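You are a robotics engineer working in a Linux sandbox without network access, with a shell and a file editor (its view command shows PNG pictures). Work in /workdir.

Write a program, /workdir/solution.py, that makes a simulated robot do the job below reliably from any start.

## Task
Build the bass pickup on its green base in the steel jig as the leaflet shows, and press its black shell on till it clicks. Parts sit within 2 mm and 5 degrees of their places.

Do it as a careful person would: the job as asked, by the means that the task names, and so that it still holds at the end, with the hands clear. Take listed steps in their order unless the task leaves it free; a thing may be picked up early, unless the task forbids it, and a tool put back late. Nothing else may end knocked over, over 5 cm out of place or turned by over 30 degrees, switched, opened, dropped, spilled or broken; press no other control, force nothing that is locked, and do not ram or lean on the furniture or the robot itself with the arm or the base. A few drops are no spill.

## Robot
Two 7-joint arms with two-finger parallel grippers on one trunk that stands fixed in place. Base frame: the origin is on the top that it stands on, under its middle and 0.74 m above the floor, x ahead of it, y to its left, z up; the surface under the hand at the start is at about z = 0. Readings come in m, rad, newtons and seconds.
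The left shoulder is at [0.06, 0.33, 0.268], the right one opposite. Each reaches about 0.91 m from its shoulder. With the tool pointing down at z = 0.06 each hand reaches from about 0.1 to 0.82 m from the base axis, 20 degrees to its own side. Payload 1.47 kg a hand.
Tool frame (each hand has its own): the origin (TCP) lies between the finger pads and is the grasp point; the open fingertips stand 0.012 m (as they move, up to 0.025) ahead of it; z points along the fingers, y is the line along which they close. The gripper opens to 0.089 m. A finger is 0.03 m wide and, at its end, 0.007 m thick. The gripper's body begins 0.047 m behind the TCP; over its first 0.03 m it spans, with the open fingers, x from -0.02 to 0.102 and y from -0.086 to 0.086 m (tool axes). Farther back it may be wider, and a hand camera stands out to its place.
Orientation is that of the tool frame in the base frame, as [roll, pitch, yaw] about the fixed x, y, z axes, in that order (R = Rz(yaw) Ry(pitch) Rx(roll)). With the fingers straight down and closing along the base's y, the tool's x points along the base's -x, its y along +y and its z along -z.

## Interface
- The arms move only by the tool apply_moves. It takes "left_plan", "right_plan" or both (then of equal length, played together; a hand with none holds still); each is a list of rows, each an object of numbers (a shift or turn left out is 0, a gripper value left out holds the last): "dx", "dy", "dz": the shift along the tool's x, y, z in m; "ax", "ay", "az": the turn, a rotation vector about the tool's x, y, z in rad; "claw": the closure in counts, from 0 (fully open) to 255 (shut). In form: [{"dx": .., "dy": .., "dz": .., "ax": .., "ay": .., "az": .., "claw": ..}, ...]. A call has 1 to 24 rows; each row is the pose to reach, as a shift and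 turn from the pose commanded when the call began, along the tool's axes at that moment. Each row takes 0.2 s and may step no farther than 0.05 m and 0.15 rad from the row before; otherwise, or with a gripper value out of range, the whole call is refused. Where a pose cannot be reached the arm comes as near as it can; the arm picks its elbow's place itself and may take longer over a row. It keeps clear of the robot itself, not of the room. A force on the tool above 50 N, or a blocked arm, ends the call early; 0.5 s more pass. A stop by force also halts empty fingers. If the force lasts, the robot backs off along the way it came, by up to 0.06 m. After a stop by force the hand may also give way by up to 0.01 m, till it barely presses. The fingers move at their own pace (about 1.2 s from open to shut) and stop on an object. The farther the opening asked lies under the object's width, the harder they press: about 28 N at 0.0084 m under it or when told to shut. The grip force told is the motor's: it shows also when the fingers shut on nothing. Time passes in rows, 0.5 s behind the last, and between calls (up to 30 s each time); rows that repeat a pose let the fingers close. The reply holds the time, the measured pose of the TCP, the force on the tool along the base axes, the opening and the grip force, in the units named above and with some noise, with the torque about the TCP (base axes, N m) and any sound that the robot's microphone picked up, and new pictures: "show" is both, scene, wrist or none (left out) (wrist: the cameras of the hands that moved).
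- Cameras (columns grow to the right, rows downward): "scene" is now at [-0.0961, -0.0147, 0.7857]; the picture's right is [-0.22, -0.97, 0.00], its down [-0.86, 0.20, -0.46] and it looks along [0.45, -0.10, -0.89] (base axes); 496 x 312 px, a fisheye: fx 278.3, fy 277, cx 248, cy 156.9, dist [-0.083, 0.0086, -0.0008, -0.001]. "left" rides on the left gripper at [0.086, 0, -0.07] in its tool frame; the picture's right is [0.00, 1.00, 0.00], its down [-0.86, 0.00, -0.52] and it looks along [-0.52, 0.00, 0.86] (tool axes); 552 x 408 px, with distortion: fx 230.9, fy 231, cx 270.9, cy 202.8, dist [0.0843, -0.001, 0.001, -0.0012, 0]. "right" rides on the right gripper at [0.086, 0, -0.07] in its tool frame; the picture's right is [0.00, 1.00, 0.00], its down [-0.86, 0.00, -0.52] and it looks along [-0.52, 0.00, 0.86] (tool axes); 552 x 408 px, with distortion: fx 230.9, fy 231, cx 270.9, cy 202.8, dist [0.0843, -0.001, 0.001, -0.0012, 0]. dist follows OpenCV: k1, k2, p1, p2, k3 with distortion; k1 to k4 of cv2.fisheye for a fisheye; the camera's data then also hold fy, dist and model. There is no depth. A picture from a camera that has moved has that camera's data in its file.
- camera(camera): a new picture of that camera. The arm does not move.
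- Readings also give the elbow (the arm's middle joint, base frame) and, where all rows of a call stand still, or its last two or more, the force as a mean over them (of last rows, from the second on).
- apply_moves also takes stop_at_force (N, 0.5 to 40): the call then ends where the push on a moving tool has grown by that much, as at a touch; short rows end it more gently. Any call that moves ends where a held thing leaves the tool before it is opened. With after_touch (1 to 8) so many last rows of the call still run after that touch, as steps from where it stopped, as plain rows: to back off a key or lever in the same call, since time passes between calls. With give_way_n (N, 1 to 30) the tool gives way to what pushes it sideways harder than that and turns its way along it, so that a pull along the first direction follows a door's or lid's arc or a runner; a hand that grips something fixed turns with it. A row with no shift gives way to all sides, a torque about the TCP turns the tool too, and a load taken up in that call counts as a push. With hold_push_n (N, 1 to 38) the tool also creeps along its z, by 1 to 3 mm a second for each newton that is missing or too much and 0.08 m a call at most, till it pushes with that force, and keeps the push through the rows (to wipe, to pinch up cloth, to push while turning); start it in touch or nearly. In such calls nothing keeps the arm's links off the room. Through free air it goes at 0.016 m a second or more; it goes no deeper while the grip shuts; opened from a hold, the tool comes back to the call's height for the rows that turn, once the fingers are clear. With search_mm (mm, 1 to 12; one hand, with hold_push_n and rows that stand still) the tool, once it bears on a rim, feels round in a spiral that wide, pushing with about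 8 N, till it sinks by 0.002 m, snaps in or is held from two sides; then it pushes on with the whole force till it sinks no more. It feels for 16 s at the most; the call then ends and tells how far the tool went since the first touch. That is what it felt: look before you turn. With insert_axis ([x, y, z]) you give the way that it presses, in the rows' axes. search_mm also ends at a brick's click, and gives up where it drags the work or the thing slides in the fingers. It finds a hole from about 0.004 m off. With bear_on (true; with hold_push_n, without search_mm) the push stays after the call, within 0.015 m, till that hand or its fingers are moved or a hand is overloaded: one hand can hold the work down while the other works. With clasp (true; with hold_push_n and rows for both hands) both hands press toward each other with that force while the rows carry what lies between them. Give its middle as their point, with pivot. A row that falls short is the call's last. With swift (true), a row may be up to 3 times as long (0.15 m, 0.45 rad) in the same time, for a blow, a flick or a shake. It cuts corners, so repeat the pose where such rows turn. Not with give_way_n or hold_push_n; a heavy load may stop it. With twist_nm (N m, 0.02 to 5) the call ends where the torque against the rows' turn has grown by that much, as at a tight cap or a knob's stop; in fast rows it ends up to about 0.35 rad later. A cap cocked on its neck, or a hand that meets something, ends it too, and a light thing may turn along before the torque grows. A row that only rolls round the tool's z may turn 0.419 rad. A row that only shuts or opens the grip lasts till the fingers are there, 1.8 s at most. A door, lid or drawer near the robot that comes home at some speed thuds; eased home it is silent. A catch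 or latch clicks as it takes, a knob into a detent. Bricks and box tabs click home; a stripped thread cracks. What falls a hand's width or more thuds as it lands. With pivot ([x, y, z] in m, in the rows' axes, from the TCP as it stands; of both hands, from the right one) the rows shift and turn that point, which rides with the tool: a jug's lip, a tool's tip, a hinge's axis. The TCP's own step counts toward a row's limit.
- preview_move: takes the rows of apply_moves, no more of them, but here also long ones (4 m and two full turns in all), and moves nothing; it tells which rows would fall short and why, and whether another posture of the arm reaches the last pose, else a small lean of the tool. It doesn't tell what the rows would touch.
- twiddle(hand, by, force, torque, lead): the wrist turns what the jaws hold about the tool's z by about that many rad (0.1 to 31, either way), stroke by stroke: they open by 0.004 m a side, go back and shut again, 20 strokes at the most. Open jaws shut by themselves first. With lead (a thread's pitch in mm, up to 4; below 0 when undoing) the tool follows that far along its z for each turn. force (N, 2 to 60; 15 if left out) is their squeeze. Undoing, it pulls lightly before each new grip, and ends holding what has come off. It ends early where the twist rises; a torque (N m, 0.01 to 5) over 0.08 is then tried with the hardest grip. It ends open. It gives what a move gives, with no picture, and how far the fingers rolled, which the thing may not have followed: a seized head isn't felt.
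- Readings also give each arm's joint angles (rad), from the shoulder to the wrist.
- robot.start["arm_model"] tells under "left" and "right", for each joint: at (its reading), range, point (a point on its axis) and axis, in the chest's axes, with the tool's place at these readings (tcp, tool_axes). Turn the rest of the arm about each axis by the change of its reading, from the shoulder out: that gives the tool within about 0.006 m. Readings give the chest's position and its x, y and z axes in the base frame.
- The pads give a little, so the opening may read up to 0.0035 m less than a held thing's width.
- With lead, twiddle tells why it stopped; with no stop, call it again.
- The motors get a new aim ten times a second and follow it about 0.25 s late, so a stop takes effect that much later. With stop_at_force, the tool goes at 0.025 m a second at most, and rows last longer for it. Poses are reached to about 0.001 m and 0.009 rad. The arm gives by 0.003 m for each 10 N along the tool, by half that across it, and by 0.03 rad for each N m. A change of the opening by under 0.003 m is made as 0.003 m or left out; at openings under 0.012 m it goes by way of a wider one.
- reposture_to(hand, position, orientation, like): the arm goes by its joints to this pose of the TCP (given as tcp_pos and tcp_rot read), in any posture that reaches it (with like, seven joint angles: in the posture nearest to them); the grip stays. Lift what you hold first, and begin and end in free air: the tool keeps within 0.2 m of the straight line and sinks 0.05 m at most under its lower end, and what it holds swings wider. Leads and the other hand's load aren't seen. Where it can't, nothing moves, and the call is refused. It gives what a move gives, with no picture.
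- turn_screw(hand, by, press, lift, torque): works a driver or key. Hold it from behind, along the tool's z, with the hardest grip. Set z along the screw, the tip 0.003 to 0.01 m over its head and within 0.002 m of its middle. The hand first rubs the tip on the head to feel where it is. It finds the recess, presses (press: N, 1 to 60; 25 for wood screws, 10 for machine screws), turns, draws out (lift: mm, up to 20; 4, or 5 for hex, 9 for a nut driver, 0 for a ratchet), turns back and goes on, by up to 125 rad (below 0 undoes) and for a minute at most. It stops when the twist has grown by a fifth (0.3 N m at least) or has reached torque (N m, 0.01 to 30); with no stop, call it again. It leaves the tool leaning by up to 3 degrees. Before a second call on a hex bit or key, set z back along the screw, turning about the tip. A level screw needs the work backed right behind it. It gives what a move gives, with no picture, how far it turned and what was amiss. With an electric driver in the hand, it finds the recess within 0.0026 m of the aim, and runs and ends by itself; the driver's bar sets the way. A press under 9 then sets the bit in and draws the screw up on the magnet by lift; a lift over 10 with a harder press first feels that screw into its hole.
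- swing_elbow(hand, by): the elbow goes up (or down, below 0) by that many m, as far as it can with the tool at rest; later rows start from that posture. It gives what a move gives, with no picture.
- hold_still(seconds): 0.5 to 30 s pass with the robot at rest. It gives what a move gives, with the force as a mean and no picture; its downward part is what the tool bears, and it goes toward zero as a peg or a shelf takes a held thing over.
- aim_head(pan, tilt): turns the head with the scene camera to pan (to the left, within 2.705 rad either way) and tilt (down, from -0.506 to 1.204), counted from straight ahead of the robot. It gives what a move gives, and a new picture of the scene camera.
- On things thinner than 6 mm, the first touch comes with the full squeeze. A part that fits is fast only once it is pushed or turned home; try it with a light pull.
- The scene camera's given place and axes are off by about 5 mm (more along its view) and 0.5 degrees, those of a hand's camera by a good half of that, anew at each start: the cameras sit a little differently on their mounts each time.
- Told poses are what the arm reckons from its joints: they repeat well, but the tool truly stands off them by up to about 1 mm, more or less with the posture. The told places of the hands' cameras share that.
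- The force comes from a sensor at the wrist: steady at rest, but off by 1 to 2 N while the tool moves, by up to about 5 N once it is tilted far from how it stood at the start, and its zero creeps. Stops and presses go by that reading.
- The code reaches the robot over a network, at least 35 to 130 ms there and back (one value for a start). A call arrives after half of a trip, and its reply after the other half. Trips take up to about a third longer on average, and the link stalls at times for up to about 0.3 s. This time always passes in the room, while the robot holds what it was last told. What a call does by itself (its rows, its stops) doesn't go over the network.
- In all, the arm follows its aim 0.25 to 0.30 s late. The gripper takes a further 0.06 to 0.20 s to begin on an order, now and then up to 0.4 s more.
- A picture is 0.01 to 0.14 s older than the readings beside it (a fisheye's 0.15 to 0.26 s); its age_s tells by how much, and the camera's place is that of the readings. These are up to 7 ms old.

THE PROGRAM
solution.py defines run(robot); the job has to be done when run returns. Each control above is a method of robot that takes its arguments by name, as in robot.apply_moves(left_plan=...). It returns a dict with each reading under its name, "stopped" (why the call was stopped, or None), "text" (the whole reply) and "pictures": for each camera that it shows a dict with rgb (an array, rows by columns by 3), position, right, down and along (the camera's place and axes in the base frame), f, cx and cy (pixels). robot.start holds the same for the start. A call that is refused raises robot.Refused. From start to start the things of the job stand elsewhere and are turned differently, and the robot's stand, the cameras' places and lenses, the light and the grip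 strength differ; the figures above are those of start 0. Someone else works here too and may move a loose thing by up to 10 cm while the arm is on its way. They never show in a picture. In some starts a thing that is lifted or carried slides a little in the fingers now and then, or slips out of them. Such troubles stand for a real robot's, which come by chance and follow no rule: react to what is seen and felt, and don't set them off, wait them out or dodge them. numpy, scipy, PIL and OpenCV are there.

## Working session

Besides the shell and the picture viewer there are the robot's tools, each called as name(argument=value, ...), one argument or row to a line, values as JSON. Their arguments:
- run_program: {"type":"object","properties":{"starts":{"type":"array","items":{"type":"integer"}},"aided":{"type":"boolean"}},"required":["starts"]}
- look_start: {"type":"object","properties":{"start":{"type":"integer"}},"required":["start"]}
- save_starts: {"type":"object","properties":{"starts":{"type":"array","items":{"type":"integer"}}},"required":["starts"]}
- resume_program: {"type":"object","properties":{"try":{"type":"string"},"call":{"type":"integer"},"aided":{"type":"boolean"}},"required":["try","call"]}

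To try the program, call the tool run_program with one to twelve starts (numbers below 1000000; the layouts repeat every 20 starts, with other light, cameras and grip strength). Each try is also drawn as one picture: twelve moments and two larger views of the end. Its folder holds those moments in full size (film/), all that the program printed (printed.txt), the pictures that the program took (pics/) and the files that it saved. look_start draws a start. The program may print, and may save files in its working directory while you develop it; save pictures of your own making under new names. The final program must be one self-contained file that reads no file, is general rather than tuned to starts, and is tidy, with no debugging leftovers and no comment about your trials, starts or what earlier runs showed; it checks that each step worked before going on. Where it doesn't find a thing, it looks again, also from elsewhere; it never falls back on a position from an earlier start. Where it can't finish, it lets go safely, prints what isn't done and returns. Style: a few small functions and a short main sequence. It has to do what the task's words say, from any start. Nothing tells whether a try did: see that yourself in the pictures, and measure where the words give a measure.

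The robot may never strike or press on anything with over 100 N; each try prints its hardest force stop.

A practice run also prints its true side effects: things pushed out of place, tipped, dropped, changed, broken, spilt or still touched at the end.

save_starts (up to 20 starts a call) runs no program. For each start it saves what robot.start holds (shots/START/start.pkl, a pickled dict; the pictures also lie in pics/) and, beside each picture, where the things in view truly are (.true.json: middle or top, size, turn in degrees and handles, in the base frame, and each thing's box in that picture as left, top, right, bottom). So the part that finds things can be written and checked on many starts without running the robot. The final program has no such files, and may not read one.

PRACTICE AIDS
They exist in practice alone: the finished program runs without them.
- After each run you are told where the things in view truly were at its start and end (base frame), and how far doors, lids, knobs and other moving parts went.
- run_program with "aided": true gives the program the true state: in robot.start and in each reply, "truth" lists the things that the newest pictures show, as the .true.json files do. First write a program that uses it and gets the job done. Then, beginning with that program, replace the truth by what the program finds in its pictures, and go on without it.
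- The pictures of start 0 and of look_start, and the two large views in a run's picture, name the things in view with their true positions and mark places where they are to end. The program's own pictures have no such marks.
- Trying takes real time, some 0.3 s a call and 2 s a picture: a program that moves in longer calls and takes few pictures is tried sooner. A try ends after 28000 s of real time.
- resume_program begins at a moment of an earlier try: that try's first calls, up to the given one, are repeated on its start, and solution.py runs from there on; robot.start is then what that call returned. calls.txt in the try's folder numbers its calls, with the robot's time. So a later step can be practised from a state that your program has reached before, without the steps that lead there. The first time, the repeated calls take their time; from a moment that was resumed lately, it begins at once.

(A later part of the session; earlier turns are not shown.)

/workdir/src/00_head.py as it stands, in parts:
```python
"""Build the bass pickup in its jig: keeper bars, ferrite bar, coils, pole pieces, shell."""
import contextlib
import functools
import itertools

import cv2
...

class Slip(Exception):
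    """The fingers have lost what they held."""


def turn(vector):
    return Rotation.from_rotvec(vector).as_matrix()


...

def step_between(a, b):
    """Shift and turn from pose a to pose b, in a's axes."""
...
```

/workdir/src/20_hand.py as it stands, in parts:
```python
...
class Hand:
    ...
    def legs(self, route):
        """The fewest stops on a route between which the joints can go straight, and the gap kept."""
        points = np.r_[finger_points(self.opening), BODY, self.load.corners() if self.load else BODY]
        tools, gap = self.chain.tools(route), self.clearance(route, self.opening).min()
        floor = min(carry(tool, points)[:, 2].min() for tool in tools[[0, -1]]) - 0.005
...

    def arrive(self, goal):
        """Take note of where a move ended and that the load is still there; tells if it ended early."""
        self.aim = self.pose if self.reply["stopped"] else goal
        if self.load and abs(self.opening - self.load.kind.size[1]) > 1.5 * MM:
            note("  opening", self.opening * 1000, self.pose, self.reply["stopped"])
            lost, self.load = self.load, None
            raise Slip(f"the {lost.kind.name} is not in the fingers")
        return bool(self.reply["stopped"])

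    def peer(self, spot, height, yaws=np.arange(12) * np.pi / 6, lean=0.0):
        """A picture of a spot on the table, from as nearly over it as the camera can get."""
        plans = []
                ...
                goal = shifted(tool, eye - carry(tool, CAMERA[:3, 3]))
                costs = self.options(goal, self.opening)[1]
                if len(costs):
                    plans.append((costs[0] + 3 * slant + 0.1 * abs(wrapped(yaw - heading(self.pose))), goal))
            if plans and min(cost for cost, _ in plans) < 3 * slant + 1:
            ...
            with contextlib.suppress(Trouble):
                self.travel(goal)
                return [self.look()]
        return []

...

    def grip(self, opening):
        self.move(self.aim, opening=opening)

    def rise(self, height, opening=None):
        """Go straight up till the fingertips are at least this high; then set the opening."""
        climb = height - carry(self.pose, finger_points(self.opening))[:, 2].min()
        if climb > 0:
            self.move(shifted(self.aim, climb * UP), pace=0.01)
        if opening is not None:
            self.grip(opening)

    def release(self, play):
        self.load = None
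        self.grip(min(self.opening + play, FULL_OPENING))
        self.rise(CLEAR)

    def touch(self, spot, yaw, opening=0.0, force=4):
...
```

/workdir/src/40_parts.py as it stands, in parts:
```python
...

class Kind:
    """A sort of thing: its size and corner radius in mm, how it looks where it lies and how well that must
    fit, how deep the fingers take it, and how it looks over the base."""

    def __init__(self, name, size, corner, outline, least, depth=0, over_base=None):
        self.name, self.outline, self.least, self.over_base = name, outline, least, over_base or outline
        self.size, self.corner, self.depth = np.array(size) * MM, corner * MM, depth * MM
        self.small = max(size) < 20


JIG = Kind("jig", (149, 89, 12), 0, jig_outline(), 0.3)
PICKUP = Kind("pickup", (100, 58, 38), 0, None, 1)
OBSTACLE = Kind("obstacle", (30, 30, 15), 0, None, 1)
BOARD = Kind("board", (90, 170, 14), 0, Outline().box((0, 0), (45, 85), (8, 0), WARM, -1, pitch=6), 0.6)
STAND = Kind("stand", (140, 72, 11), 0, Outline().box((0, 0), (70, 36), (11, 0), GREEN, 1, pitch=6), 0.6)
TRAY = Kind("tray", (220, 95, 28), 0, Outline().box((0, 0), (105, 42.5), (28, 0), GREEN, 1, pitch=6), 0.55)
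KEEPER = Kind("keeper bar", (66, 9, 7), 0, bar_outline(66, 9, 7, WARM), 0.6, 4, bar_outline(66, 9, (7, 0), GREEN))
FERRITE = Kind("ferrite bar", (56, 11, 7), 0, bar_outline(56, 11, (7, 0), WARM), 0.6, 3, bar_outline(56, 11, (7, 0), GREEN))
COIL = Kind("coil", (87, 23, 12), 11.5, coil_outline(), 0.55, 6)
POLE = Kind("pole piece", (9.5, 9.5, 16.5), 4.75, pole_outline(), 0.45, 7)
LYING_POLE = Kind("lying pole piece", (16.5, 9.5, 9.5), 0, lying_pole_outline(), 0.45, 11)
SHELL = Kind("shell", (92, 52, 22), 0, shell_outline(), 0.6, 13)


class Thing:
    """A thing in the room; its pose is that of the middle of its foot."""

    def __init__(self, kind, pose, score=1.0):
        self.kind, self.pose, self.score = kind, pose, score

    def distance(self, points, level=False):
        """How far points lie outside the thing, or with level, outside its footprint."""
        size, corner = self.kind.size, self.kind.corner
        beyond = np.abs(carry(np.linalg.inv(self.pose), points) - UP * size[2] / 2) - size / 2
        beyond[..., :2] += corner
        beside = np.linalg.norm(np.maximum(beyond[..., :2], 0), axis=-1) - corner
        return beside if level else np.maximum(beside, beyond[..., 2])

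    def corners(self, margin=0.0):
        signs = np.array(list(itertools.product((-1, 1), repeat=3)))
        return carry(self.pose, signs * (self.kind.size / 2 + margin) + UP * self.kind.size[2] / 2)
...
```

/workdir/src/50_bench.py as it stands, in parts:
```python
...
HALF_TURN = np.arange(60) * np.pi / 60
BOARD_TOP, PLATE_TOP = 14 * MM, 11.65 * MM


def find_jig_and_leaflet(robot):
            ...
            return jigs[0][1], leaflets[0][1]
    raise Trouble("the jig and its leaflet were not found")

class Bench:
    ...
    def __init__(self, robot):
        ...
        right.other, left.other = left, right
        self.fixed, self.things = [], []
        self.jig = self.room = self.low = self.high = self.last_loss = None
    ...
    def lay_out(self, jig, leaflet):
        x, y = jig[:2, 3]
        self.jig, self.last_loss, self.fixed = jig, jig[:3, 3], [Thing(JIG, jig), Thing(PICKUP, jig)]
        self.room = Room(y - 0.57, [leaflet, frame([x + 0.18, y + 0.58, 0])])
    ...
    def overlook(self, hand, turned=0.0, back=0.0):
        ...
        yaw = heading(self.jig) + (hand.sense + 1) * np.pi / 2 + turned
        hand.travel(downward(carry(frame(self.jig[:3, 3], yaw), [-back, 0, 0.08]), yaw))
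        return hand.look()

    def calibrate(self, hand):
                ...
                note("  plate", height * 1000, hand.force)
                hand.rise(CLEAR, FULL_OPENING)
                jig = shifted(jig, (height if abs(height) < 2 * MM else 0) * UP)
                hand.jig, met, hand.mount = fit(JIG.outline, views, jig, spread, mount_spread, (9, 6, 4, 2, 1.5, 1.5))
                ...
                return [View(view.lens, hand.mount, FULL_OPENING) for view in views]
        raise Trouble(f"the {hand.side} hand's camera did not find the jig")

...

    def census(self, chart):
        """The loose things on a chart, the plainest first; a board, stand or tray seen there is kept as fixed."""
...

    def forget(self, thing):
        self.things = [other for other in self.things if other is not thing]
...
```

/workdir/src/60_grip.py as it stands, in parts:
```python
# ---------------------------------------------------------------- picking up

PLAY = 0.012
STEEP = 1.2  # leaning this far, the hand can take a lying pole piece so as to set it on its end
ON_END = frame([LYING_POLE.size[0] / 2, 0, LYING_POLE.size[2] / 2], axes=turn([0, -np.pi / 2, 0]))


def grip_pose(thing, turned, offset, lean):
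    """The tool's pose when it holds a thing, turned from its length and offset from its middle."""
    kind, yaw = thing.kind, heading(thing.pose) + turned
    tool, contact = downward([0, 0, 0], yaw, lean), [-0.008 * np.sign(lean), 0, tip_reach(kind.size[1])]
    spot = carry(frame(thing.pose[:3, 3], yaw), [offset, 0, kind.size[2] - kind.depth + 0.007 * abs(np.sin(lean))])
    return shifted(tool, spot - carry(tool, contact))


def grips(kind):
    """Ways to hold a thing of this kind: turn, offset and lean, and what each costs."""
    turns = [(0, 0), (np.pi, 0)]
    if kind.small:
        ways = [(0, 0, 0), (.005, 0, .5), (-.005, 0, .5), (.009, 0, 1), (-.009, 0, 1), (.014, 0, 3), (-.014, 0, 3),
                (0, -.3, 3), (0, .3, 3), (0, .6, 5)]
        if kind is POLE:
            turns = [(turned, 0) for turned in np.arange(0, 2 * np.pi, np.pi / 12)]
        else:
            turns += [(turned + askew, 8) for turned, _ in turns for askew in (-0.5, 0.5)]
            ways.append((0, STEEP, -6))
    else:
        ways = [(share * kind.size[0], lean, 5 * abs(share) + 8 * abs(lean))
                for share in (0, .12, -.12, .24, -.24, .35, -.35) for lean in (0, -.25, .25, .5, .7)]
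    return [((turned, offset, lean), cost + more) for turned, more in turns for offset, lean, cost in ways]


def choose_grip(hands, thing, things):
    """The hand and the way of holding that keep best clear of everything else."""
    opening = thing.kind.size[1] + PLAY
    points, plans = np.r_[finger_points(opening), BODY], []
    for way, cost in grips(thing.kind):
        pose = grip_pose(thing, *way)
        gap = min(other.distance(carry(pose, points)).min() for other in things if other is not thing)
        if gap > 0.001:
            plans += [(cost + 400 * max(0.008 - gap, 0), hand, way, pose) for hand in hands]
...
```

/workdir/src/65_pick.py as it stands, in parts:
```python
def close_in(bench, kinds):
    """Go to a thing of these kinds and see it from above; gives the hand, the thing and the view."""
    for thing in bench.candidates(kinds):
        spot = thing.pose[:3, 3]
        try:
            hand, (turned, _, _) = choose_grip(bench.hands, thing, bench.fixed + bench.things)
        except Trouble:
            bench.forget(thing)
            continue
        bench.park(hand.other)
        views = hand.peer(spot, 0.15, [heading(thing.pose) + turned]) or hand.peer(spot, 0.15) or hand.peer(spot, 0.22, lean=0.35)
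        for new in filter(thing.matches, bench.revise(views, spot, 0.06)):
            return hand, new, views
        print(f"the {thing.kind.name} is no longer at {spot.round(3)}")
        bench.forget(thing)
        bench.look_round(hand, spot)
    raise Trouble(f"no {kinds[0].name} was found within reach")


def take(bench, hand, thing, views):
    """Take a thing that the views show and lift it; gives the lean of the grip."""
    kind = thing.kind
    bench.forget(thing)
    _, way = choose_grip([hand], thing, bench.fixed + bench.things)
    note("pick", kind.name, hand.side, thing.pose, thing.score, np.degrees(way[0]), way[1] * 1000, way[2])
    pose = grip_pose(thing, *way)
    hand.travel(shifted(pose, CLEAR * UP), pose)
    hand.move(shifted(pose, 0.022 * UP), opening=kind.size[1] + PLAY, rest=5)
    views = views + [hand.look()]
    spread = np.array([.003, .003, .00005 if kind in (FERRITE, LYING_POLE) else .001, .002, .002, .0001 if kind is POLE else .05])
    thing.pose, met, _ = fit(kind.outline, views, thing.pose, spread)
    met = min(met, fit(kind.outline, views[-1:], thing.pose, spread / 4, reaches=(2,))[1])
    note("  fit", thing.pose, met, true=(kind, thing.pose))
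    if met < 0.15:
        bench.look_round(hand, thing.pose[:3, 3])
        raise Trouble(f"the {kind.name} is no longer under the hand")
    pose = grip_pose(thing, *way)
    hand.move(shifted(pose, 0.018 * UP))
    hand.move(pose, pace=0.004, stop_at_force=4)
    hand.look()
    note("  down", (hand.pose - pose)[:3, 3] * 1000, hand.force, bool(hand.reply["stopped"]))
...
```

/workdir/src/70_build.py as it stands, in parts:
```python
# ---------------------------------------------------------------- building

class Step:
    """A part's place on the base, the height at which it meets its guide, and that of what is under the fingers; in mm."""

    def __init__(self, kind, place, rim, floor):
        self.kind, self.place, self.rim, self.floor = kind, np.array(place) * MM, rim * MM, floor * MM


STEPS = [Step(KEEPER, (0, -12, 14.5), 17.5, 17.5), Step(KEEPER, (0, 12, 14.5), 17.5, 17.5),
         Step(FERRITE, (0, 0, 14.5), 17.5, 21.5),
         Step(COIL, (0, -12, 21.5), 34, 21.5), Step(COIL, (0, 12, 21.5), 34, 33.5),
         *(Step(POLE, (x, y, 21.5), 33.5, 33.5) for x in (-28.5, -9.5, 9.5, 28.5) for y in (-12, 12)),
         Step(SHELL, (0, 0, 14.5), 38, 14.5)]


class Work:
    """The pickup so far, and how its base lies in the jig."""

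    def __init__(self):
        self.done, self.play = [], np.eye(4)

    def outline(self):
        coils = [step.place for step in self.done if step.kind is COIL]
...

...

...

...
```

View /workdir/tmp/a.png

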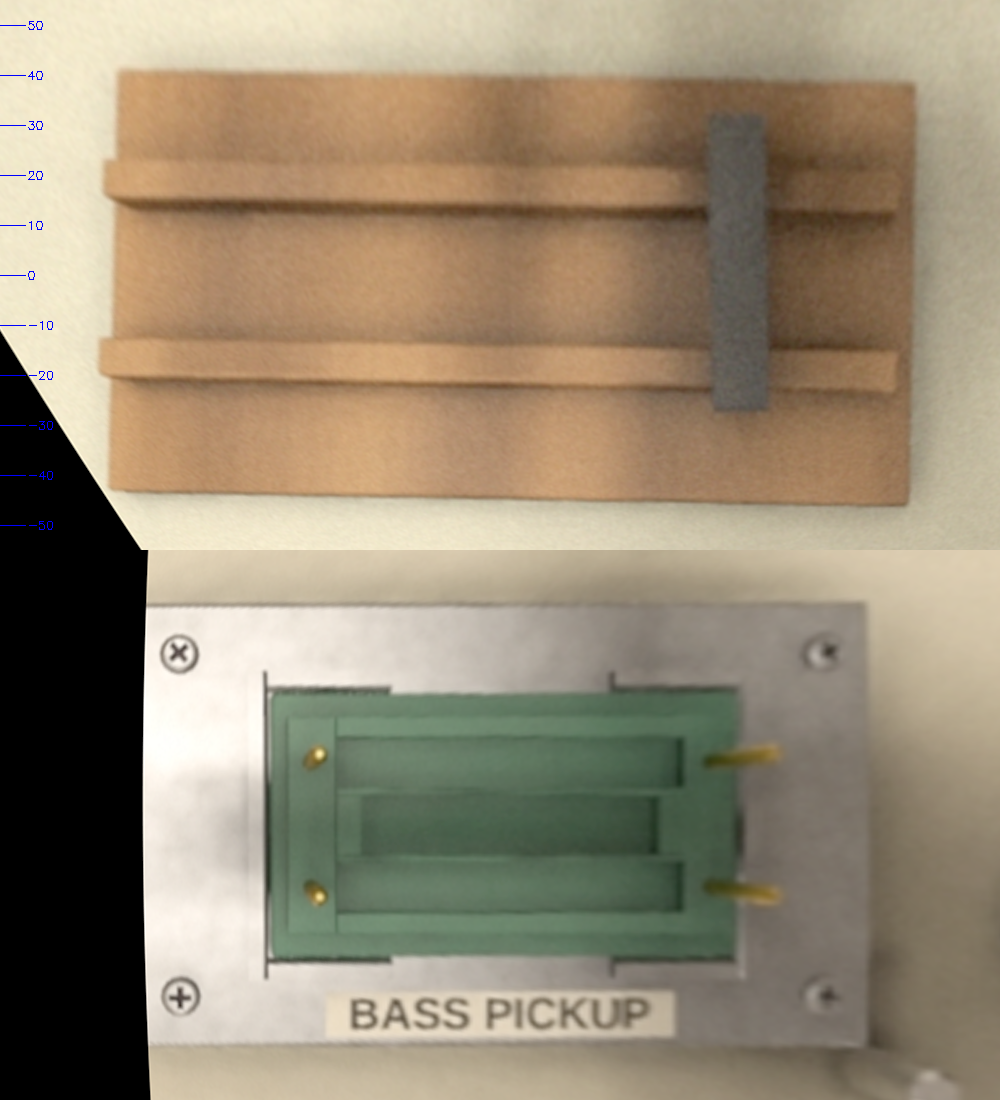

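```bash
cd /workdir && cp -r src src_v1 && grep -h "  fit " -B1 runs/023_start*/log.txt | awk '/pick/{k=$3} / fit /{m=$0; sub(/.*> /,"",m); split(m,a," "); v[k]=v[k]" "a[1]} END{for(k in v) print k, v[k]}' | cut -c1-260
python - <<'E'
def sub(path, old, new):
    s=open(path).read(); assert old in s, (path, old); open(path,'w').write(s.replace(old,new,1))
def between(path, a, b, new):
    s=open(path).read(); i=s.index(a); j=s.index(b,i) if b else len(s); open(path,'w').write(s[:i]+new+s[j:])
sub('src/00_head.py','import contextlib\nimport functools\nimport itertools\n','import collections\nimport contextlib\nimport copy\nimport functools\nimport heapq\nimport itertools\n')
sub('src/00_head.py','''class Slip(Exception):
    """The fingers have lost what they held."""
''','''class Slip(Exception):
    """The fingers have lost what they held."""


class DeadEnd(Exception):
    """The job cannot be finished."""
''')
sub('src/00_head.py','''def step_between(''','''def tilt(pose):
    return np.arccos(min(pose[2, 2], 1))


def step_between(''')
H='src/20_hand.py'
between(H,'    def arrive(','    def peer(','''    def arrive(self, goal):
        """Take note of where a move ended and that the load is still there; tells if it ended early."""
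        stopped = self.reply["stopped"] or ""
        self.aim = self.pose if stopped else goal
        if self.load and (self.opening < 5 * MM or "left the tool" in stopped):
            note("  opening", self.opening * 1000, self.pose, stopped[:40])
            lost, self.load = self.load, None
            raise Slip(f"the {lost.kind.name} is not in the fingers")
        return bool(stopped)

''')
sub(H,'costs = self.options(goal, self.opening)[1]\n                if len(costs):\n                    plans','costs = self.options(goal, FULL_OPENING)[1]\n                if len(costs):\n                    plans')
sub(H,'''                self.travel(goal)
                return [self.look()]''','''                self.travel(goal)
                self.grip(FULL_OPENING)
                return [self.look()]''')
between(H,'    def grip(','    def release(','''    def grip(self, opening):
        if abs(opening - self.opening) > 2 * MM:
            self.move(self.aim, opening=opening)

    def rise(self, height=CLEAR):
        """Go straight up till the fingertips and the load are at least this high."""
        climb = height - carry(self.pose, self.extremes())[:, 2].min()
        if climb > MM:
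            self.move(shifted(self.aim, climb * UP), pace=0.01)

    def extremes(self):
        return np.r_[finger_points(self.opening), BODY, self.load.corners() if self.load else BODY]

''')
sub(H,"points = np.r_[finger_points(self.opening), BODY, self.load.corners() if self.load else BODY]\n        tools, gap = self.chain.tools(route), self.clearance(route, self.opening).min()",
      "points, tools, gap = self.extremes(), self.chain.tools(route), self.clearance(route, self.opening).min()")
sub(H,"        self.rise(CLEAR)\n","        self.rise()\n")

P='src/40_parts.py'
between(P,'class Kind:',None,'''class Kind:
    """A sort of thing: its size and corner radius in mm, how it looks where it lies and how well that must fit,
    how deep the fingers take it, how it looks over the base, and what stands on it (middle and size of each box)."""

    def __init__(self, name, size, corner, outline=None, least=1, depth=0, over_base=None, raised=()):
        self.name, self.outline, self.least, self.over_base = name, outline, least, over_base or outline
        self.size, self.corner, self.depth = np.array(size) * MM, corner * MM, depth * MM
        self.boxes = np.array([(0, 0, *size), *raised]) * MM
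        self.small = max(size) < 20


JIG = Kind("jig", (149, 89, 12), 0, jig_outline(), 0.3,
           raised=[(0, 0, 101, 61, 14.5), (0, 0, 88, 44, 17.5), *((x, y, 6, 6, 34) for x in (-38.5, 38.5) for y in (-12, 12))])
BOARD = Kind("board", (90, 170, 8), 0, Outline().box((0, 0), (45, 85), (8, 0), WARM, -1, pitch=6), 0.6,
             raised=[(-18, 0, 10, 162, 14), (18, 0, 10, 162, 14)])
STAND = Kind("stand", (140, 72, 11), 0, Outline().box((0, 0), (70, 36), (11, 0), GREEN, 1, pitch=6), 0.6)
TRAY = Kind("tray", (220, 95, 28), 0, Outline().box((0, 0), (105, 42.5), (28, 0), GREEN, 1, pitch=6), 0.55)
OBSTACLE = Kind("obstacle", (30, 30, 15), 0)
KEEPER = Kind("keeper bar", (66, 9, 7), 0, bar_outline(66, 9, 7, WARM), 0.6, 4, bar_outline(66, 9, (7, 0), GREEN))
FERRITE = Kind("ferrite bar", (56, 11, 7), 0, bar_outline(56, 11, (7, 0), WARM), 0.6, 3, bar_outline(56, 11, (7, 0), GREEN))
COIL = Kind("coil", (87, 23, 12), 11.5, coil_outline(), 0.55, 6)
POLE = Kind("pole piece", (9.5, 9.5, 16.5), 4.75, pole_outline(), 0.45, 7)
LYING_POLE = Kind("lying pole piece", (16.5, 9.5, 9.5), 0, lying_pole_outline(), 0.45, 11)
SHELL = Kind("shell", (92, 52, 22), 0, shell_outline(), 0.6, 13)
ON_END = frame([LYING_POLE.size[0] / 2, 0, LYING_POLE.size[2] / 2], axes=turn([0, -np.pi / 2, 0]))


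class Thing:
    """A thing in the room; its pose is that of the middle of its foot."""

    def __init__(self, kind, pose, score=1.0):
        self.kind, self.pose, self.score = kind, pose, score

    def distance(self, points, level=False):
        """How far points lie outside the thing, or with level, outside its footprint."""
        boxes, corner = self.kind.boxes[:1 if level else None], self.kind.corner
        middles = np.c_[boxes[:, :2], boxes[:, 4] / 2]
        beyond = np.abs(carry(np.linalg.inv(self.pose), points)[..., None, :] - middles) - boxes[:, 2:] / 2
        beside = np.linalg.norm(np.maximum(beyond[..., :2] + corner, 0), axis=-1) - corner
        return (beside if level else np.maximum(beside, beyond[..., 2])).min(-1)

    def middle(self):
        return carry(self.pose, UP * self.kind.size[2] / 2)

    def corners(self, margin=0.0):
        signs = np.array(list(itertools.product((-1, 1), repeat=3)))
        return carry(self.pose, signs * (self.kind.size / 2 + margin) + UP * self.kind.size[2] / 2)

    def matches(self, other):
        return other.kind is self.kind and np.linalg.norm((other.pose - self.pose)[:2, 3]) < 0.012

    def overlaps(self, other):
        spine = np.outer(np.linspace(-1, 1, 9), [max(self.kind.size[0] - self.kind.size[1], 0) / 2, 0, 0])
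        return other.distance(carry(self.pose, spine), level=True).min() < 4 * MM


''')

B='src/50_bench.py'
sub(B,'''BOARD_TOP, PLATE_TOP = 14 * MM, 11.65 * MM
''','''PLATE_TOP = 11.65 * MM
USUAL_LEVELS = ((SHELL, 0), (COIL, 0), (KEEPER, 14 * MM), (FERRITE, 14 * MM), (POLE, 0), (LYING_POLE, 0))
''')
sub(B,'raise Trouble("the jig and its leaflet were not found")','raise DeadEnd("the jig and its leaflet were not found")')
sub(B,'raise Trouble(f"the {hand.side} hand\'s camera did not find the jig")','raise DeadEnd(f"the {hand.side} hand\'s camera did not find the jig")')
sub(B,"self.fixed, self.things = [], []","self.fixed, self.things, self.tries = [], [], []")
sub(B,"[Thing(JIG, jig), Thing(PICKUP, jig)]","[Thing(JIG, jig)]")
sub(B,"hand.rise(CLEAR, FULL_OPENING)\n                jig","hand.rise()\n                jig")
sub(B,'''        hand.travel(downward(carry(frame(self.jig[:3, 3], yaw), [-back, 0, 0.08]), yaw))
''','''        hand.travel(downward(carry(frame(self.jig[:3, 3], yaw), [-back, 0, 0.08]), yaw))
        hand.grip(FULL_OPENING)
''')
between(B,'    def census(','    def forget(','''    def census(self, chart, levels=()):
        """The loose things on a chart, at their usual levels and at these; a board, stand or tray is kept as fixed."""
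        for kind in (BOARD, STAND, TRAY):
            for score, pose in chart.search(kind.outline, 0, HALF_TURN)[:1]:
                if score > max([kind.least] + [thing.score for thing in self.fixed if thing.kind is kind]):
                    self.fixed = [thing for thing in self.fixed if thing.kind is not kind] + [Thing(kind, pose, score)]
        hits = [Thing(kind, pose, score) for kind, z in dict.fromkeys([*USUAL_LEVELS, *levels])
                for score, pose in chart.search(kind.outline, z, [0] if kind is POLE else HALF_TURN) if score > kind.least]
        found = []
        for thing in sorted(hits, key=lambda hit: (hit.kind.small, 0.1 * (hit.kind is POLE) - hit.score
                                                   - 0.1 * any(map(hit.matches, self.things)) * (not hit.kind.small))):
            if self.may_lie_at(thing.pose[:3, 3]) and not any(map(thing.overlaps, found)):
                found.append(thing)
        return found

    def may_lie_at(self, spot):
        """Whether a loose part may have its foot there: on the table, the board or the stand."""
        under = [thing for thing in self.fixed if thing.distance(spot, level=True) < MM]
        level = max([0] + [thing.kind.size[2] for thing in under])
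        known = any(thing.kind is BOARD for thing in self.fixed)
        return (self.on_table(spot) and all(thing.kind not in (JIG, TRAY) for thing in under)
                and (abs(spot[2] - level) < 7 * MM or not known))

    def on_table(self, spot):
        feet = [np.linalg.norm((spot - hand.chain.shoulder)[:2]) for hand in self.hands]
        return self.room.distance(spot) > 0.005 and min(feet) > 0.08 and spot[1] < self.jig[1, 3] + 0.44

    def revise(self, views, spot, radius, levels):
        """Put what the views show round a spot in place of what was thought to lie there."""
        found = self.census(Chart(views, spot[:2] - radius - 0.05, spot[:2] + radius + 0.05), levels)
        found = [new for new in found if np.linalg.norm((new.pose[:3, 3] - spot)[:2]) < radius
                 and not (new.kind.small and any(new.overlaps(old) for old in self.things if not old.kind.small))]
        self.things = found + [old for old in self.things if not any(new.overlaps(old) for new in found)]
        return found

    def look_round(self, hand, spot, kinds):
        """Look for things round a spot, and for those of these kinds wherever they may have fallen."""
        hand.rise()
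        found = self.revise(hand.peer(spot, 0.2, lean=0.35), spot, 0.14, list(itertools.product(kinds, (0, 11 * MM))))
        note("round", [(t.kind.name[:4], t.pose, t.score) for t in found])

    def tour(self, kinds):
        """Look all over the table, from the last loss outward, and then again from other places."""
        for shift in (0, 0.085):
            x, y = np.meshgrid(*(np.arange(low + 0.06 + shift, high, 0.17) for low, high in zip(self.low, self.high)))
            spots = filter(self.on_table, np.c_[x.ravel(), y.ravel(), 0 * x.ravel()])
            for spot in sorted(spots, key=lambda spot: np.linalg.norm(spot - self.last_loss)):
                hand = self.hands[int(spot[1] > 0)]
                self.park(hand.other)
                yield self.look_round(hand, spot, kinds)

    def candidates(self, kinds):
        """Things of these kinds, the plainest first and each twice at most; when none is left, more are sought."""
        offered = []
        for _ in itertools.chain([None], self.tour(kinds)):
            while things := [thing for thing in self.things if thing.kind in kinds and sum(map(thing.matches, offered)) < 2]:
                offered.append(max(things, key=lambda thing: thing.score - 0.2 * len(self.tried_on(thing))))
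                yield offered[-1]

    def tried_on(self, thing):
        """The hands and grips that have been tried on a thing where it lies now."""
        return [(hand, grip) for other, hand, grip in self.tries if thing.matches(other)]

    def others(self, thing):
        return [other for other in self.fixed + self.things if other is not thing]

''')

open('src/60_grip.py','w').write('''# ---------------------------------------------------------------- picking up

PLAY = 0.012
STEEP = 1.2  # leaning this far, the hand can take a lying pole piece so as to set it on its end


class Grip(collections.namedtuple("Grip", "turned offset lean shallow")):
    """A way to hold a thing: turned from its length, offset from its middle, leaning, and by a share less deep."""

    def width(self, kind):
        return kind.size[1] if kind is POLE else np.abs([np.sin(self.turned), np.cos(self.turned)]) @ kind.size[:2]

    def opening(self, kind):
        return self.width(kind) + PLAY * (1 - self.shallow)

    def pose(self, thing):
        kind, tool = thing.kind, downward([0, 0, 0], heading(thing.pose) + self.turned, self.lean)
        contact = [-0.008 * np.sign(self.lean), 0, tip_reach(self.width(kind))]
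        top = carry(thing.pose, turn(self.turned * UP) @ [self.offset, 0, kind.size[2]])
        depth = kind.depth * (1 - self.shallow) - 0.007 * abs(np.sin(self.lean))
        return shifted(tool, top - depth * UP - carry(tool, contact))


def grips(kind):
    """The ways to hold a thing of this kind, and what each costs."""
    turns = [(0, 0), (np.pi, 0)]
    if kind.small:
        holds = [(0, 0, 0), (.005, 0, .5), (-.005, 0, .5), (.009, 0, 1), (-.009, 0, 1), (.014, 0, 3), (-.014, 0, 3),
                 (0, -.3, 3), (0, .3, 3), (0, .6, 5)]
    else:
        holds = [(share * kind.size[0], lean, 5 * abs(share) + 8 * abs(lean))
                 for share in (0, .12, -.12, .24, -.24, .35, -.35) for lean in (0, -.25, .25, .5, .7)]
    if kind is POLE:
        turns = [(turned, 0) for turned in np.arange(0, 2 * np.pi, np.pi / 12)]
    elif kind is LYING_POLE:
        turns += [(turned + askew, 8) for turned, _ in turns for askew in (-0.5, 0.5, np.pi / 2)]
        yield from ((Grip(turned, 0, STEEP, 0), -6) for turned in (0, np.pi))
    for (turned, a), (offset, lean, b), (shallow, c) in itertools.product(turns, holds, ((0, 0), (.3, 5), (.5, 9))):
        yield Grip(turned, offset, lean, shallow), a + b + c


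def ranked_grips(bench, hands, thing):
    """Hands and grips for a thing, first those that keep well clear of all else and have not been tried on it."""
    others = [other for other in bench.others(thing) if other.distance(thing.middle(), level=True) < 0.15]
    tried, queue = bench.tried_on(thing), []
    for grip, cost in grips(thing.kind):
        points = carry(grip.pose(thing), np.r_[finger_points(grip.opening(thing.kind)), BODY])
        gap = min([1] + [other.distance(points).min() for other in others])
        for hand in hands if gap > -1.5 * MM else ():
            again = sum(1 + 2 * (grip.turned == old.turned) + 2 * (grip == old) for user, old in tried if user is hand)
            queue.append((cost + again + 400 * max(0.008 - gap, 0) + 4000 * max(MM - gap, 0) + 0.3, len(queue), False, hand, grip))
    heapq.heapify(queue)
    while queue:
        cost, number, weighed, hand, grip = heapq.heappop(queue)
        if weighed:
            yield hand, grip
            continue
        pose = grip.pose(thing)
        for effort in hand.options(shifted(pose, CLEAR * UP), grip.opening(thing.kind), pose)[1][:1]:
            reach = np.linalg.norm(pose[:2, 3] - hand.chain.shoulder[:2])
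            heapq.heappush(queue, (cost - 0.3 + effort + 3 * abs(reach - 0.35), number, True, hand, grip))


def held(hand, thing, grip):
    """The thing in the tool's frame, squared up between the pads."""
    local = Thing(thing.kind, np.linalg.inv(hand.pose) @ thing.pose)
    up, across = unit(local.pose[:3, 2] * [1, 0, 1]), np.array([0, -1, 0])
    axes = np.c_[np.cross(across, up), across, up]
    if thing.kind is LYING_POLE and hand.opening > 14 * MM:
        axes = axes @ turn(np.pi / 2 * UP)
    load = Thing(thing.kind, frame(local.middle() * [1, 0, 1] - up * thing.kind.size[2] / 2, axes=axes))
    return Thing(POLE, load.pose @ ON_END) if grip.lean == STEEP else load


''')

open('src/65_pick.py','w').write('''def close_in(bench, kinds):
    """Go to a thing of these kinds and see it from above; gives the hand, the thing and the view."""
    for thing in bench.candidates(kinds):
        spot = thing.pose[:3, 3]
        for hand, grip in itertools.islice(ranked_grips(bench, bench.hands, thing), 1):
            bench.park(hand.other)
            views = (hand.peer(spot, 0.15, [heading(thing.pose) + grip.turned])
                     or hand.peer(spot, 0.15) or hand.peer(spot, 0.22, lean=0.35))
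            for new in filter(thing.matches, bench.revise(views, spot, 0.06, [(thing.kind, spot[2])])):
                return hand, new, views
            print(f"the {thing.kind.name} is no longer at {spot.round(3)}")
            bench.forget(thing)
            bench.look_round(hand, spot, kinds)
    raise DeadEnd(f"no {kinds[0].name} was found within reach")


def hover(bench, hand, thing):
    """Bring the open fingers close over a thing; gives the grip that they are set for."""
    for _, grip in itertools.islice(ranked_grips(bench, [hand], thing), 6):
        note("pick", thing.kind.name, hand.side, thing.pose, thing.score, np.degrees(grip.turned), grip.shallow, grip.offset * 1000, grip.lean)
        bench.tries.append((copy.copy(thing), hand, grip))
        pose = grip.pose(thing)
        hand.rise()
        hand.grip(grip.opening(thing.kind))
        with contextlib.suppress(Trouble):
            hand.travel(shifted(pose, CLEAR * UP), pose)
            hand.move(shifted(pose, 0.022 * UP), pace=0.005, stop_at_force=4)
            return grip
    raise Trouble(f"the {hand.side} hand cannot get at the {thing.kind.name}")


def locate(bench, thing, views):
    """Fit a thing to the views, lying flat or else, if others bear it, higher, lower or tilted; tells if it is there."""
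    def trial(pose, spread):
        pose, met, _ = fit(kind.outline, views, pose, np.array(spread))
        return min(met, fit(kind.outline, views[-1:], pose, np.array(spread) / 4, reaches=(2,))[1]), pose

    kind, turning = thing.kind, .0001 if thing.kind is POLE else .05
    trials = [trial(thing.pose, [.003, .003, .00005 if kind in (FERRITE, LYING_POLE) else .001, .002, .002, turning])]
    if trials[0][0] < 0.5 and any(map(thing.overlaps, bench.others(thing))):
        sight = views[0].camera[:3, 3] - thing.middle()
        rolls, pitches = (0, -.25, .25)[:1 + 2 * (kind in (COIL, SHELL))], (0, -.15, .15, -.33, .33)[:1 if kind.small else 5]
        for rise, roll, pitch in itertools.product(np.arange(-12, 13, 4) * MM, rolls, pitches):
            start = stepped(shifted(thing.pose, rise * sight / sight[2]), np.r_[0, 0, 0, roll, pitch, 0])
            if Thing(kind, start).corners()[:, 2].min() > -4 * MM:
                met, pose = trial(start, [.003, .003, .002, .1 * (len(rolls) > 1), .1 * (len(pitches) > 1), turning])
                trials.append((met - 0.12, pose))
    met, thing.pose = max(trials, key=lambda result: result[0])
    note("  fit", thing.pose, met, len(trials), true=(kind, thing.pose))
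    return met > 0.15


def aim_at(bench, hand, thing, views):
    """Hover over a thing that the views show and find just how it lies; gives the grip."""
    for _ in range(2):
        grip, guess = hover(bench, hand, thing), thing.pose
        if not locate(bench, thing, views + [hand.look()]):
            raise Trouble(f"the {thing.kind.name} is no longer under the hand")
        if abs(thing.pose[2, 3] - guess[2, 3]) < 3 * MM and abs(tilt(thing.pose) - tilt(guess)) < 0.1:
            break
    return grip


def take(hand, thing, grip, deeper=0.0):
    """Lower the fingers round a thing, shut them and lift it."""
    pose = grip.pose(thing)
    hand.move(shifted(pose, 0.018 * UP))
    hand.move(shifted(pose, -deeper * UP), pace=0.004, stop_at_force=4)
    hand.look()
    note("  down", (hand.pose - pose)[:3, 3] * 1000, hand.force, bool(hand.reply["stopped"]))
    if (hand.pose - pose)[2, 3] > deeper + min(thing.kind.depth * (1 - grip.shallow) - MM, 5 * MM):
        raise Trouble(f"the fingers met something beside the {thing.kind.name}")
    hand.grip(0)
    hand.load = held(hand, thing, grip)
    hand.rise()


def resting_place(bench, hand):
    """The load as it would lie on a free part of the table, fit to be taken up again, and the tool's pose for that."""
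    points = np.r_[finger_points(hand.opening + PLAY), BODY]
    yaws = heading(hand.pose @ hand.load.pose) + np.radians([0, 45, -45, 90, -90, 135, -135, 180])
    for spot, yaw in itertools.product(bench.free_spots(hand.pose[:3, 3])[:80:4], yaws):
        rest = Thing(hand.load.kind, frame(spot, yaw))
        pose = rest.pose @ np.linalg.inv(hand.load.pose)
        costs = hand.options(shifted(pose, CLEAR * UP), hand.opening, pose)[1]
        gap = min(other.distance(np.r_[carry(pose, points), rest.corners()]).min() for other in bench.others(rest))
        if len(costs) and costs[0] < 3 and gap > 0.01:
            if any(rest.kind is not LYING_POLE or grip.lean == STEEP for _, grip in itertools.islice(ranked_grips(bench, [hand], rest), 1)):
                return rest, pose
    raise Trouble(f"there is no room to put the {hand.load.kind.name} down")


def put_down(bench, hand):
    """Set the held thing on a free part of the table."""
    for _ in range(4):
        hand.rise()
        rest, pose = resting_place(bench, hand)
        with contextlib.suppress(Trouble):
            hand.travel(shifted(pose, (CLEAR + 0.01) * UP), pose)
            hand.move(shifted(pose, -8 * MM * UP), pace=3 * MM, stop_at_force=3)
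            note("  put", rest.pose, (hand.pose - pose)[:3, 3] * 1000, hand.force, hand.opening * 1000)
            if carry(hand.pose, hand.extremes())[:, 2].min() < 8 * MM:
                hand.release(PLAY)
                bench.last_loss = rest.pose[:3, 3]
                return bench.things.append(rest)
        bench.fixed.append(Thing(OBSTACLE, rest.pose))
    raise Trouble(f"the {hand.load.kind.name} could not be put down")


def pick(bench, kinds):
    """Take up a thing of the first of these kinds, setting it straight first if need be; gives the hand that holds it."""
    for _ in range(5):
        hand, thing, views = close_in(bench, kinds)
        bench.forget(thing)
        bench.last_loss = thing.pose[:3, 3]
        take(hand, thing, aim_at(bench, hand, thing, views))
        if thing.kind is kinds[0] and tilt(thing.pose) < 0.06 and abs(hand.opening - thing.kind.size[1]) < 1.5 * MM:
            return hand
        put_down(bench, hand)
    raise Trouble(f"the {kinds[0].name} does not come to lie straight")


def clear_away(bench, stray):
    """Take a part that has fallen on the jig off it."""
    for hand, _ in itertools.islice(ranked_grips(bench, bench.hands, stray), 1):
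        bench.park(hand.other)
        take(hand, stray, hover(bench, hand, stray), deeper=2 * MM)
        return put_down(bench, hand)
    raise Trouble(f"no hand can get at the {stray.kind.name} on the jig")


''')

open('src/68_watch.py','w').write('''# ---------------------------------------------------------------- watching the jig

STATIONS = ((0, 0.04), (-np.pi / 2, 0.01), (-np.pi, 0.04))  # the right hand's turn and its step back from the jig's middle
CHANGED = np.array([0.15, 0.06, 0.06], np.float32)  # changes of the tones that tell of another thing


def difference(before, now, jig):
    """A view like the later one whose only tone is how surely each pixel has changed since the earlier."""
    marks = carry(jig, list(itertools.product((-.06, .06), (-.04, .04), [.02])))
    warp = cv2.getPerspectiveTransform(*(view.project(marks).astype(np.float32) for view in (before, now)))
    old = cv2.warpPerspective(before.tones, warp, now.rgb.shape[1::-1], borderValue=[np.nan] * 3)
    new, near = now.tones - np.nanmedian(now.tones - old, (0, 1)), np.ones((3, 3))
    excess = np.maximum(new - cv2.dilate(old, near), cv2.erode(old, near) - new) / CHANGED
    view = copy.copy(now)
    view.tones = cv2.GaussianBlur(np.clip(excess.max(-1) - 0.4, 0, 1), (0, 0), 1)
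    return view


class Watch:
    """Tells what has come onto the jig since its pictures were last kept."""

    def __init__(self, bench):
        self.bench, self.hand = bench, bench.hands[0]
        self.kept, self.views, self.changes = {}, {}, []

    def look(self):
        self.bench.park(self.hand.other)
        self.views = {}
        for station in STATIONS:
            with contextlib.suppress(Trouble):
                self.views[station] = self.bench.overlook(self.hand, *station)
        if not self.views:
            raise DeadEnd("the jig cannot be seen")
        self.changes = [difference(self.kept[at], view, self.hand.jig) for at, view in self.views.items() if at in self.kept]

    def keep(self):
        self.kept = self.views

    def changed(self, points):
        """For each view and each row of points: the share of them at which it has changed."""
        shares = np.array([view.sample(view.project(points)) for view in self.changes])
        return np.where(np.isnan(shares), 0.3, shares).mean(-1)

    def shows(self, thing):
        """How surely a thing's top has come to be where it is said to be."""
        top = np.array(list(itertools.product(np.linspace(-.3, .3, 9), np.linspace(-.3, .3, 5), [1]))) * thing.kind.size
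        return self.changed(carry(thing.pose, top)[None]).mean()

    def rate(self, kind, trials):
        """How much of the change a part would explain at each of these places and turns, from 1 down."""
        along = np.linspace(-.46, .46, 4 if kind.small else 12)
        inside = np.array(list(itertools.product(along, (-.36, 0, .36), (-.36, .36)))) * kind.size
        axes = Rotation.from_euler("xyz", trials[:, 3:]).as_matrix()
        points = inside @ axes.mT + trials[:, None, :3]
        sights = [unit(view.camera[:3, 3] - trials[:, :3]) for view in self.changes]
        faces = kind.size.prod() / kind.size
        areas = np.array([np.abs(np.einsum("nab,na->nb", axes, sight)) @ faces for sight in sights]) / faces[2]
        solids = [thing for thing in self.bench.fixed if self.hand.jig is not None and thing.overlaps(self.bench.fixed[0])]
        sunk = np.min([thing.distance(points) for thing in solids] + [points[..., 2]], 0) < -0.5 * MM
        return (areas * (self.changed(points) - 0.3)).mean(0) - 0.7 * sunk.mean(1)

    def stray(self, kind):
        """A part of this kind that has come to lie anyhow on the jig, if there is one."""
        kind, jig, chance = LYING_POLE if kind is POLE else kind, self.hand.jig, np.random.default_rng(0)
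        ranges = np.array([.06, .09, .022, 0 if kind.size[1] < 0.02 else 0.6, np.pi / 2 if kind.small else 0.6, np.pi / 2])
        middle = np.r_[jig[:2, 3], 0.034, 0, 0, 0]
        trials = middle + chance.uniform(-1, 1, (5000, 6)) * ranges
        for spread in np.geomspace(0.2, 0.02, 12):
            scores = self.rate(kind, trials)
            best = trials[np.argsort(-scores)[:60]]
            steps = chance.normal(0, spread, (1000, 6)) * np.where(ranges > 0, [.04, .04, .03, 1, 1.5, 2], 0)
            trials = np.r_[best, np.clip(chance.choice(best, 1000) + steps, middle - ranges * [1, 1, 1, 1, 1, 9], middle + ranges * [1, 1, 1, 1, 1, 9])]
        pose = frame(best[0, :3], axes=Rotation.from_euler("xyz", best[0, 3:]).as_matrix()) @ frame(-UP * kind.size[2] / 2)
        stray = Thing(kind, pose, scores.max())
        if kind.small and tilt(pose) > 1.1:
            stray = Thing(POLE, frame(stray.middle() - UP * POLE.size[2] / 2), stray.score)
        note("  stray", stray.kind.name, stray.pose, stray.score, true=(stray.kind, stray.pose))
        return stray if stray.score > 0.2 and stray.overlaps(self.bench.fixed[0]) else None


''')

open('src/70_build.py','w').write('''# ---------------------------------------------------------------- building

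class Step:
    """A part's place on the base, the height at which it meets its guide, and that of what is under the fingers; in mm."""

    def __init__(self, kind, place, rim, floor):
        self.kind, self.place, self.rim, self.floor = kind, np.array(place) * MM, rim * MM, floor * MM


STEPS = [Step(KEEPER, (0, -12, 14.5), 17.5, 17.5), Step(KEEPER, (0, 12, 14.5), 17.5, 17.5),
         Step(FERRITE, (0, 0, 14.5), 17.5, 21.5),
         Step(COIL, (0, -12, 21.5), 34, 21.5), Step(COIL, (0, 12, 21.5), 34, 33.5),
         *(Step(POLE, (x, y, 21.5), 33.5, 33.5) for x in (-28.5, -9.5, 9.5, 28.5) for y in (-12, 12)),
         Step(SHELL, (0, 0, 14.5), 38, 14.5)]
SHELL_SPAN = 0.038  # at this opening the fingertips bear on the shell beside its holes


class Work:
    """The pickup so far, and how its base lies in the jig."""

    def __init__(self):
        self.done, self.play = [], np.eye(4)

    def left(self):
        return [step for step in STEPS if step not in self.done]

    def outline(self):
        outline = base_outline(bare=not self.done)
        for step in STEPS:
            if step.kind is COIL:
                outline.join(*(COIL.outline, step.place) if step in self.done else [pins_outline(step.place[1] / MM)])
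        return outline

    def measure(self, hand, views):
        base, met, _ = fit(self.outline(), views, hand.jig @ self.play, [.001, .001, .0001, .0001, .0001, .01], reaches=(4, 2, 1.5))
        note("  base", np.linalg.inv(hand.jig) @ base, met, true=(JIG, base))
        if met > 0.25:
            self.play = np.linalg.inv(hand.jig) @ base

    def seated(self, hand, step):
        """The step's part where it belongs, as this hand reckons and facing the way that it works."""
        return Thing(step.kind, hand.jig @ self.play @ frame(step.place, (hand.sense + 1) * np.pi / 2))


def measure_load(hand, view):
    load = hand.load
    pose, met, _ = fit(load.kind.over_base, [view], hand.pose @ load.pose, [.002, .0002, .001, .002, .03, .005])
    note("  load", np.linalg.inv(hand.pose @ load.pose) @ pose, met, true=(load.kind, hand.pose @ load.pose))
    if met > 0.35:
        load.pose = np.linalg.inv(hand.pose) @ pose


def insert(hand, work, step):
    """Carry the held part over its place, lower it in and let go."""
    def tool(height):
        return shifted(work.seated(hand, step).pose @ np.linalg.inv(hand.load.pose), (height - step.place[2]) * UP)

    def foot():
        return (np.linalg.inv(hand.jig) @ hand.pose @ hand.load.pose)[2, 3]

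    hand.travel(tool(CLEAR), tool(step.place[2]))
    view = hand.look()
    measure_load(hand, view)
    view.hide(Thing(step.kind, hand.pose @ hand.load.pose).corners(MM))
    work.measure(hand, [view])
    above = step.rim + 2.5 * MM
    hand.move(shifted(tool(above), (hand.aim - hand.pose)[:3, 3] / 2), pace=0.005, stop_at_force=4)
    for _ in range(4):
        hand.look()
        miss = (tool(above) - hand.pose)[:3, 3] * [1, 1, 0]
        note("  miss", miss * 1000, true=(step.kind, work.seated(hand, step).pose))
        if np.abs(miss).max() < 0.55 * MM:
            break
        hand.move(shifted(hand.aim, 0.8 * miss))
    tips = carry(np.linalg.inv(hand.load.pose), finger_points(hand.opening))[:, 2].min()
    lowest = max(step.place[2], step.floor - tips)
    hand.move(shifted(hand.aim, (lowest - 3 * MM - foot()) * UP), pace=1.5 * MM, stop_at_force=4)
    note("  in", foot() * 1000, lowest * 1000, hand.force, bool(hand.reply["stopped"]))
    if foot() > lowest + 1.5 * MM:
        hand.move(hand.aim, rest=2, hold_push_n=8, search_mm=3)
        hand.aim = hand.pose
        note("  search", foot() * 1000, (hand.pose - tool(above))[:2, 3] * 1000, hand.force, (hand.reply["stopped"] or "")[:60])
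    if foot() > lowest + max(2.5 * MM, (step.rim - lowest) / 2):
        raise Trouble(f"the {step.kind.name} does not go in")
    hand.release(7 * MM)


def feel(hand, part, force=4):
    """How far above its place the top of a part is felt."""
    top = carry(part.pose, part.kind.size[2] * UP)
    height = hand.touch(top, heading(part.pose), SHELL_SPAN * (part.kind is SHELL), force)
    note("  touch", height * 1000, force, hand.clicked)
    return height


def accept(bench, watch, work, kind):
    """See and feel whether a new part of this kind is in a seat, and rub it in if it nearly is."""
    hand, leeway = watch.hand, 2.5 * MM if kind is SHELL else 0.8 * MM
    for size in (3, 5, 2, 7, 0):
        watch.look()
        step = max((step for step in work.left() if step.kind is kind), key=lambda step: watch.shows(work.seated(hand, step)))
        part = work.seated(hand, step)
        note("  shows", STEPS.index(step), watch.shows(part), true=(kind, part.pose))
        if watch.shows(part) < 0.5:
            return False
        height = feel(hand, part)
        if leeway < height < 5 * MM and size:
            hand.wiggle(size * MM)
        hand.rise()
        if -2 * MM < height <= leeway:
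            work.done.append(step)
            bench.fixed.append(part)
            work.measure(hand, list(watch.views.values()))
            watch.keep()
            return True
        if not leeway < height < 5 * MM:
            break
    return False


def let_go(bench):
    """Put down what a hand still holds, or at least open it, and lift both hands clear."""
    for hand in bench.hands:
        if hand.load:
            with contextlib.suppress(Trouble, Slip):
                put_down(bench, hand)
        if carry(hand.pose, hand.extremes())[:, 2].min() < CLEAR + 0.02:
            bench.last_loss = hand.pose[:3, 3] * [1, 1, 0]
            hand.release(PLAY)


def add_part(bench, watch, work):
    """Put the next part in; whatever goes wrong, see what became of it and go on from there."""
    step, stray = work.left()[0], None
    kinds = (POLE, LYING_POLE) if step.kind is POLE else (step.kind,)
    note("STEP", STEPS.index(step), step.kind.name, state=(bench, work))
    for _ in range(12):
        try:
            if stray:
                clear_away(bench, stray)
            else:
                insert(pick(bench, kinds), work, step)
        except (Trouble, Slip) as trouble:
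            print(trouble)
            let_go(bench)
            note("  lost", look=bench, kind=step.kind)
        if accept(bench, watch, work, step.kind):
            return
        stray = watch.stray(step.kind)
        if not stray:
            hand = bench.hands[int(bench.last_loss[1] > 0)]
            bench.park(hand.other)
            bench.look_round(hand, bench.last_loss, kinds)
    raise DeadEnd(f"the {step.kind.name} could not be put in")


def press_shell(bench, work):
    """Press the shell down till it has clicked and stays down."""
    hand = bench.hands[0]
    shell = work.seated(hand, STEPS[-1])
    for force in (24, 30, 36):
        feel(hand, shell, force)
        hand.rise()
        height = feel(hand, shell)
        hand.rise()
        if height < (0.9 * MM if hand.clicked or hand.other.clicked else 0.4 * MM):
            return
    raise DeadEnd("the shell did not click")


def run(robot):
    bench, work = Bench(robot), Work()
    watch = Watch(bench)
    try:
        bench.get_bearings()
        watch.look()
        watch.keep()
        while work.left():
            add_part(bench, watch, work)
        press_shell(bench, work)
    except (DeadEnd, Trouble, Slip) as trouble:
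        print(f"{trouble}; not done:", *(step.kind.name + "," for step in work.left()), "pressing the shell home")
        let_go(bench)
    for hand in bench.hands if bench.room else ():
        with contextlib.suppress(Trouble):
            bench.park(hand)


''')
E
cat > dev/torture.py <<'E'
_insert = insert
RNG = np.random.default_rng(int(abs(hash(str(__import__("os").getpid())))) % 100000)
DROPS = collections.Counter()
CHANCE = {"keeper bar": 1, "ferrite bar": 1, "coil": 1, "pole piece": 0.45, "shell": 1}
def insert(hand, work, step):
    DROPS[step] += 1
    if DROPS[step] == 1 and RNG.random() < CHANCE[step.kind.name]:
        s = RNG.choice([0.1, 0.5, 1])
        off = frame(RNG.uniform(-1, 1, 3) * [.05, .04, 0] * s, RNG.uniform(-.7, .7) * s)
        pose = shifted(work.seated(hand, step).pose @ off @ np.linalg.inv(hand.load.pose), (CLEAR - step.place[2]) * UP)
        hand.travel(pose)
        note("DROP", off)
        hand.load = None
        hand.grip(hand.opening + 0.02)
        raise Slip("dropped on purpose")
    _insert(hand, work, step)
E
./mk.sh dev/torture.py
```

```text
pole  0.71 0.59 0.86 0.78 0.66 0.72 0.72 0.64 0.67 0.54 0.71 0.67 0.70 0.84 0.69 0.87 0.67 0.67 0.60 0.65 0.86 0.73 0.82 0.68 0.59 0.44 0.52 0.59 0.44 0.50 0.51 0.45 0.39
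lying  0.21
shell  0.00 0.96 0.77 0.76 0.78
ferrite  0.63 0.69 0.67 0.61 0.63 0.62 0.63
coil  0.61 0.48 0.73 0.77 0.62 0.50 0.04 0.76 0.83
keeper  0.55 0.62 0.73 0.58 0.80 0.77 0.64 0.65 0.48 0.71 0.62 0.52 0.49 0.53 0.62 0.62 0.78 0.68
1432 solution.py
```

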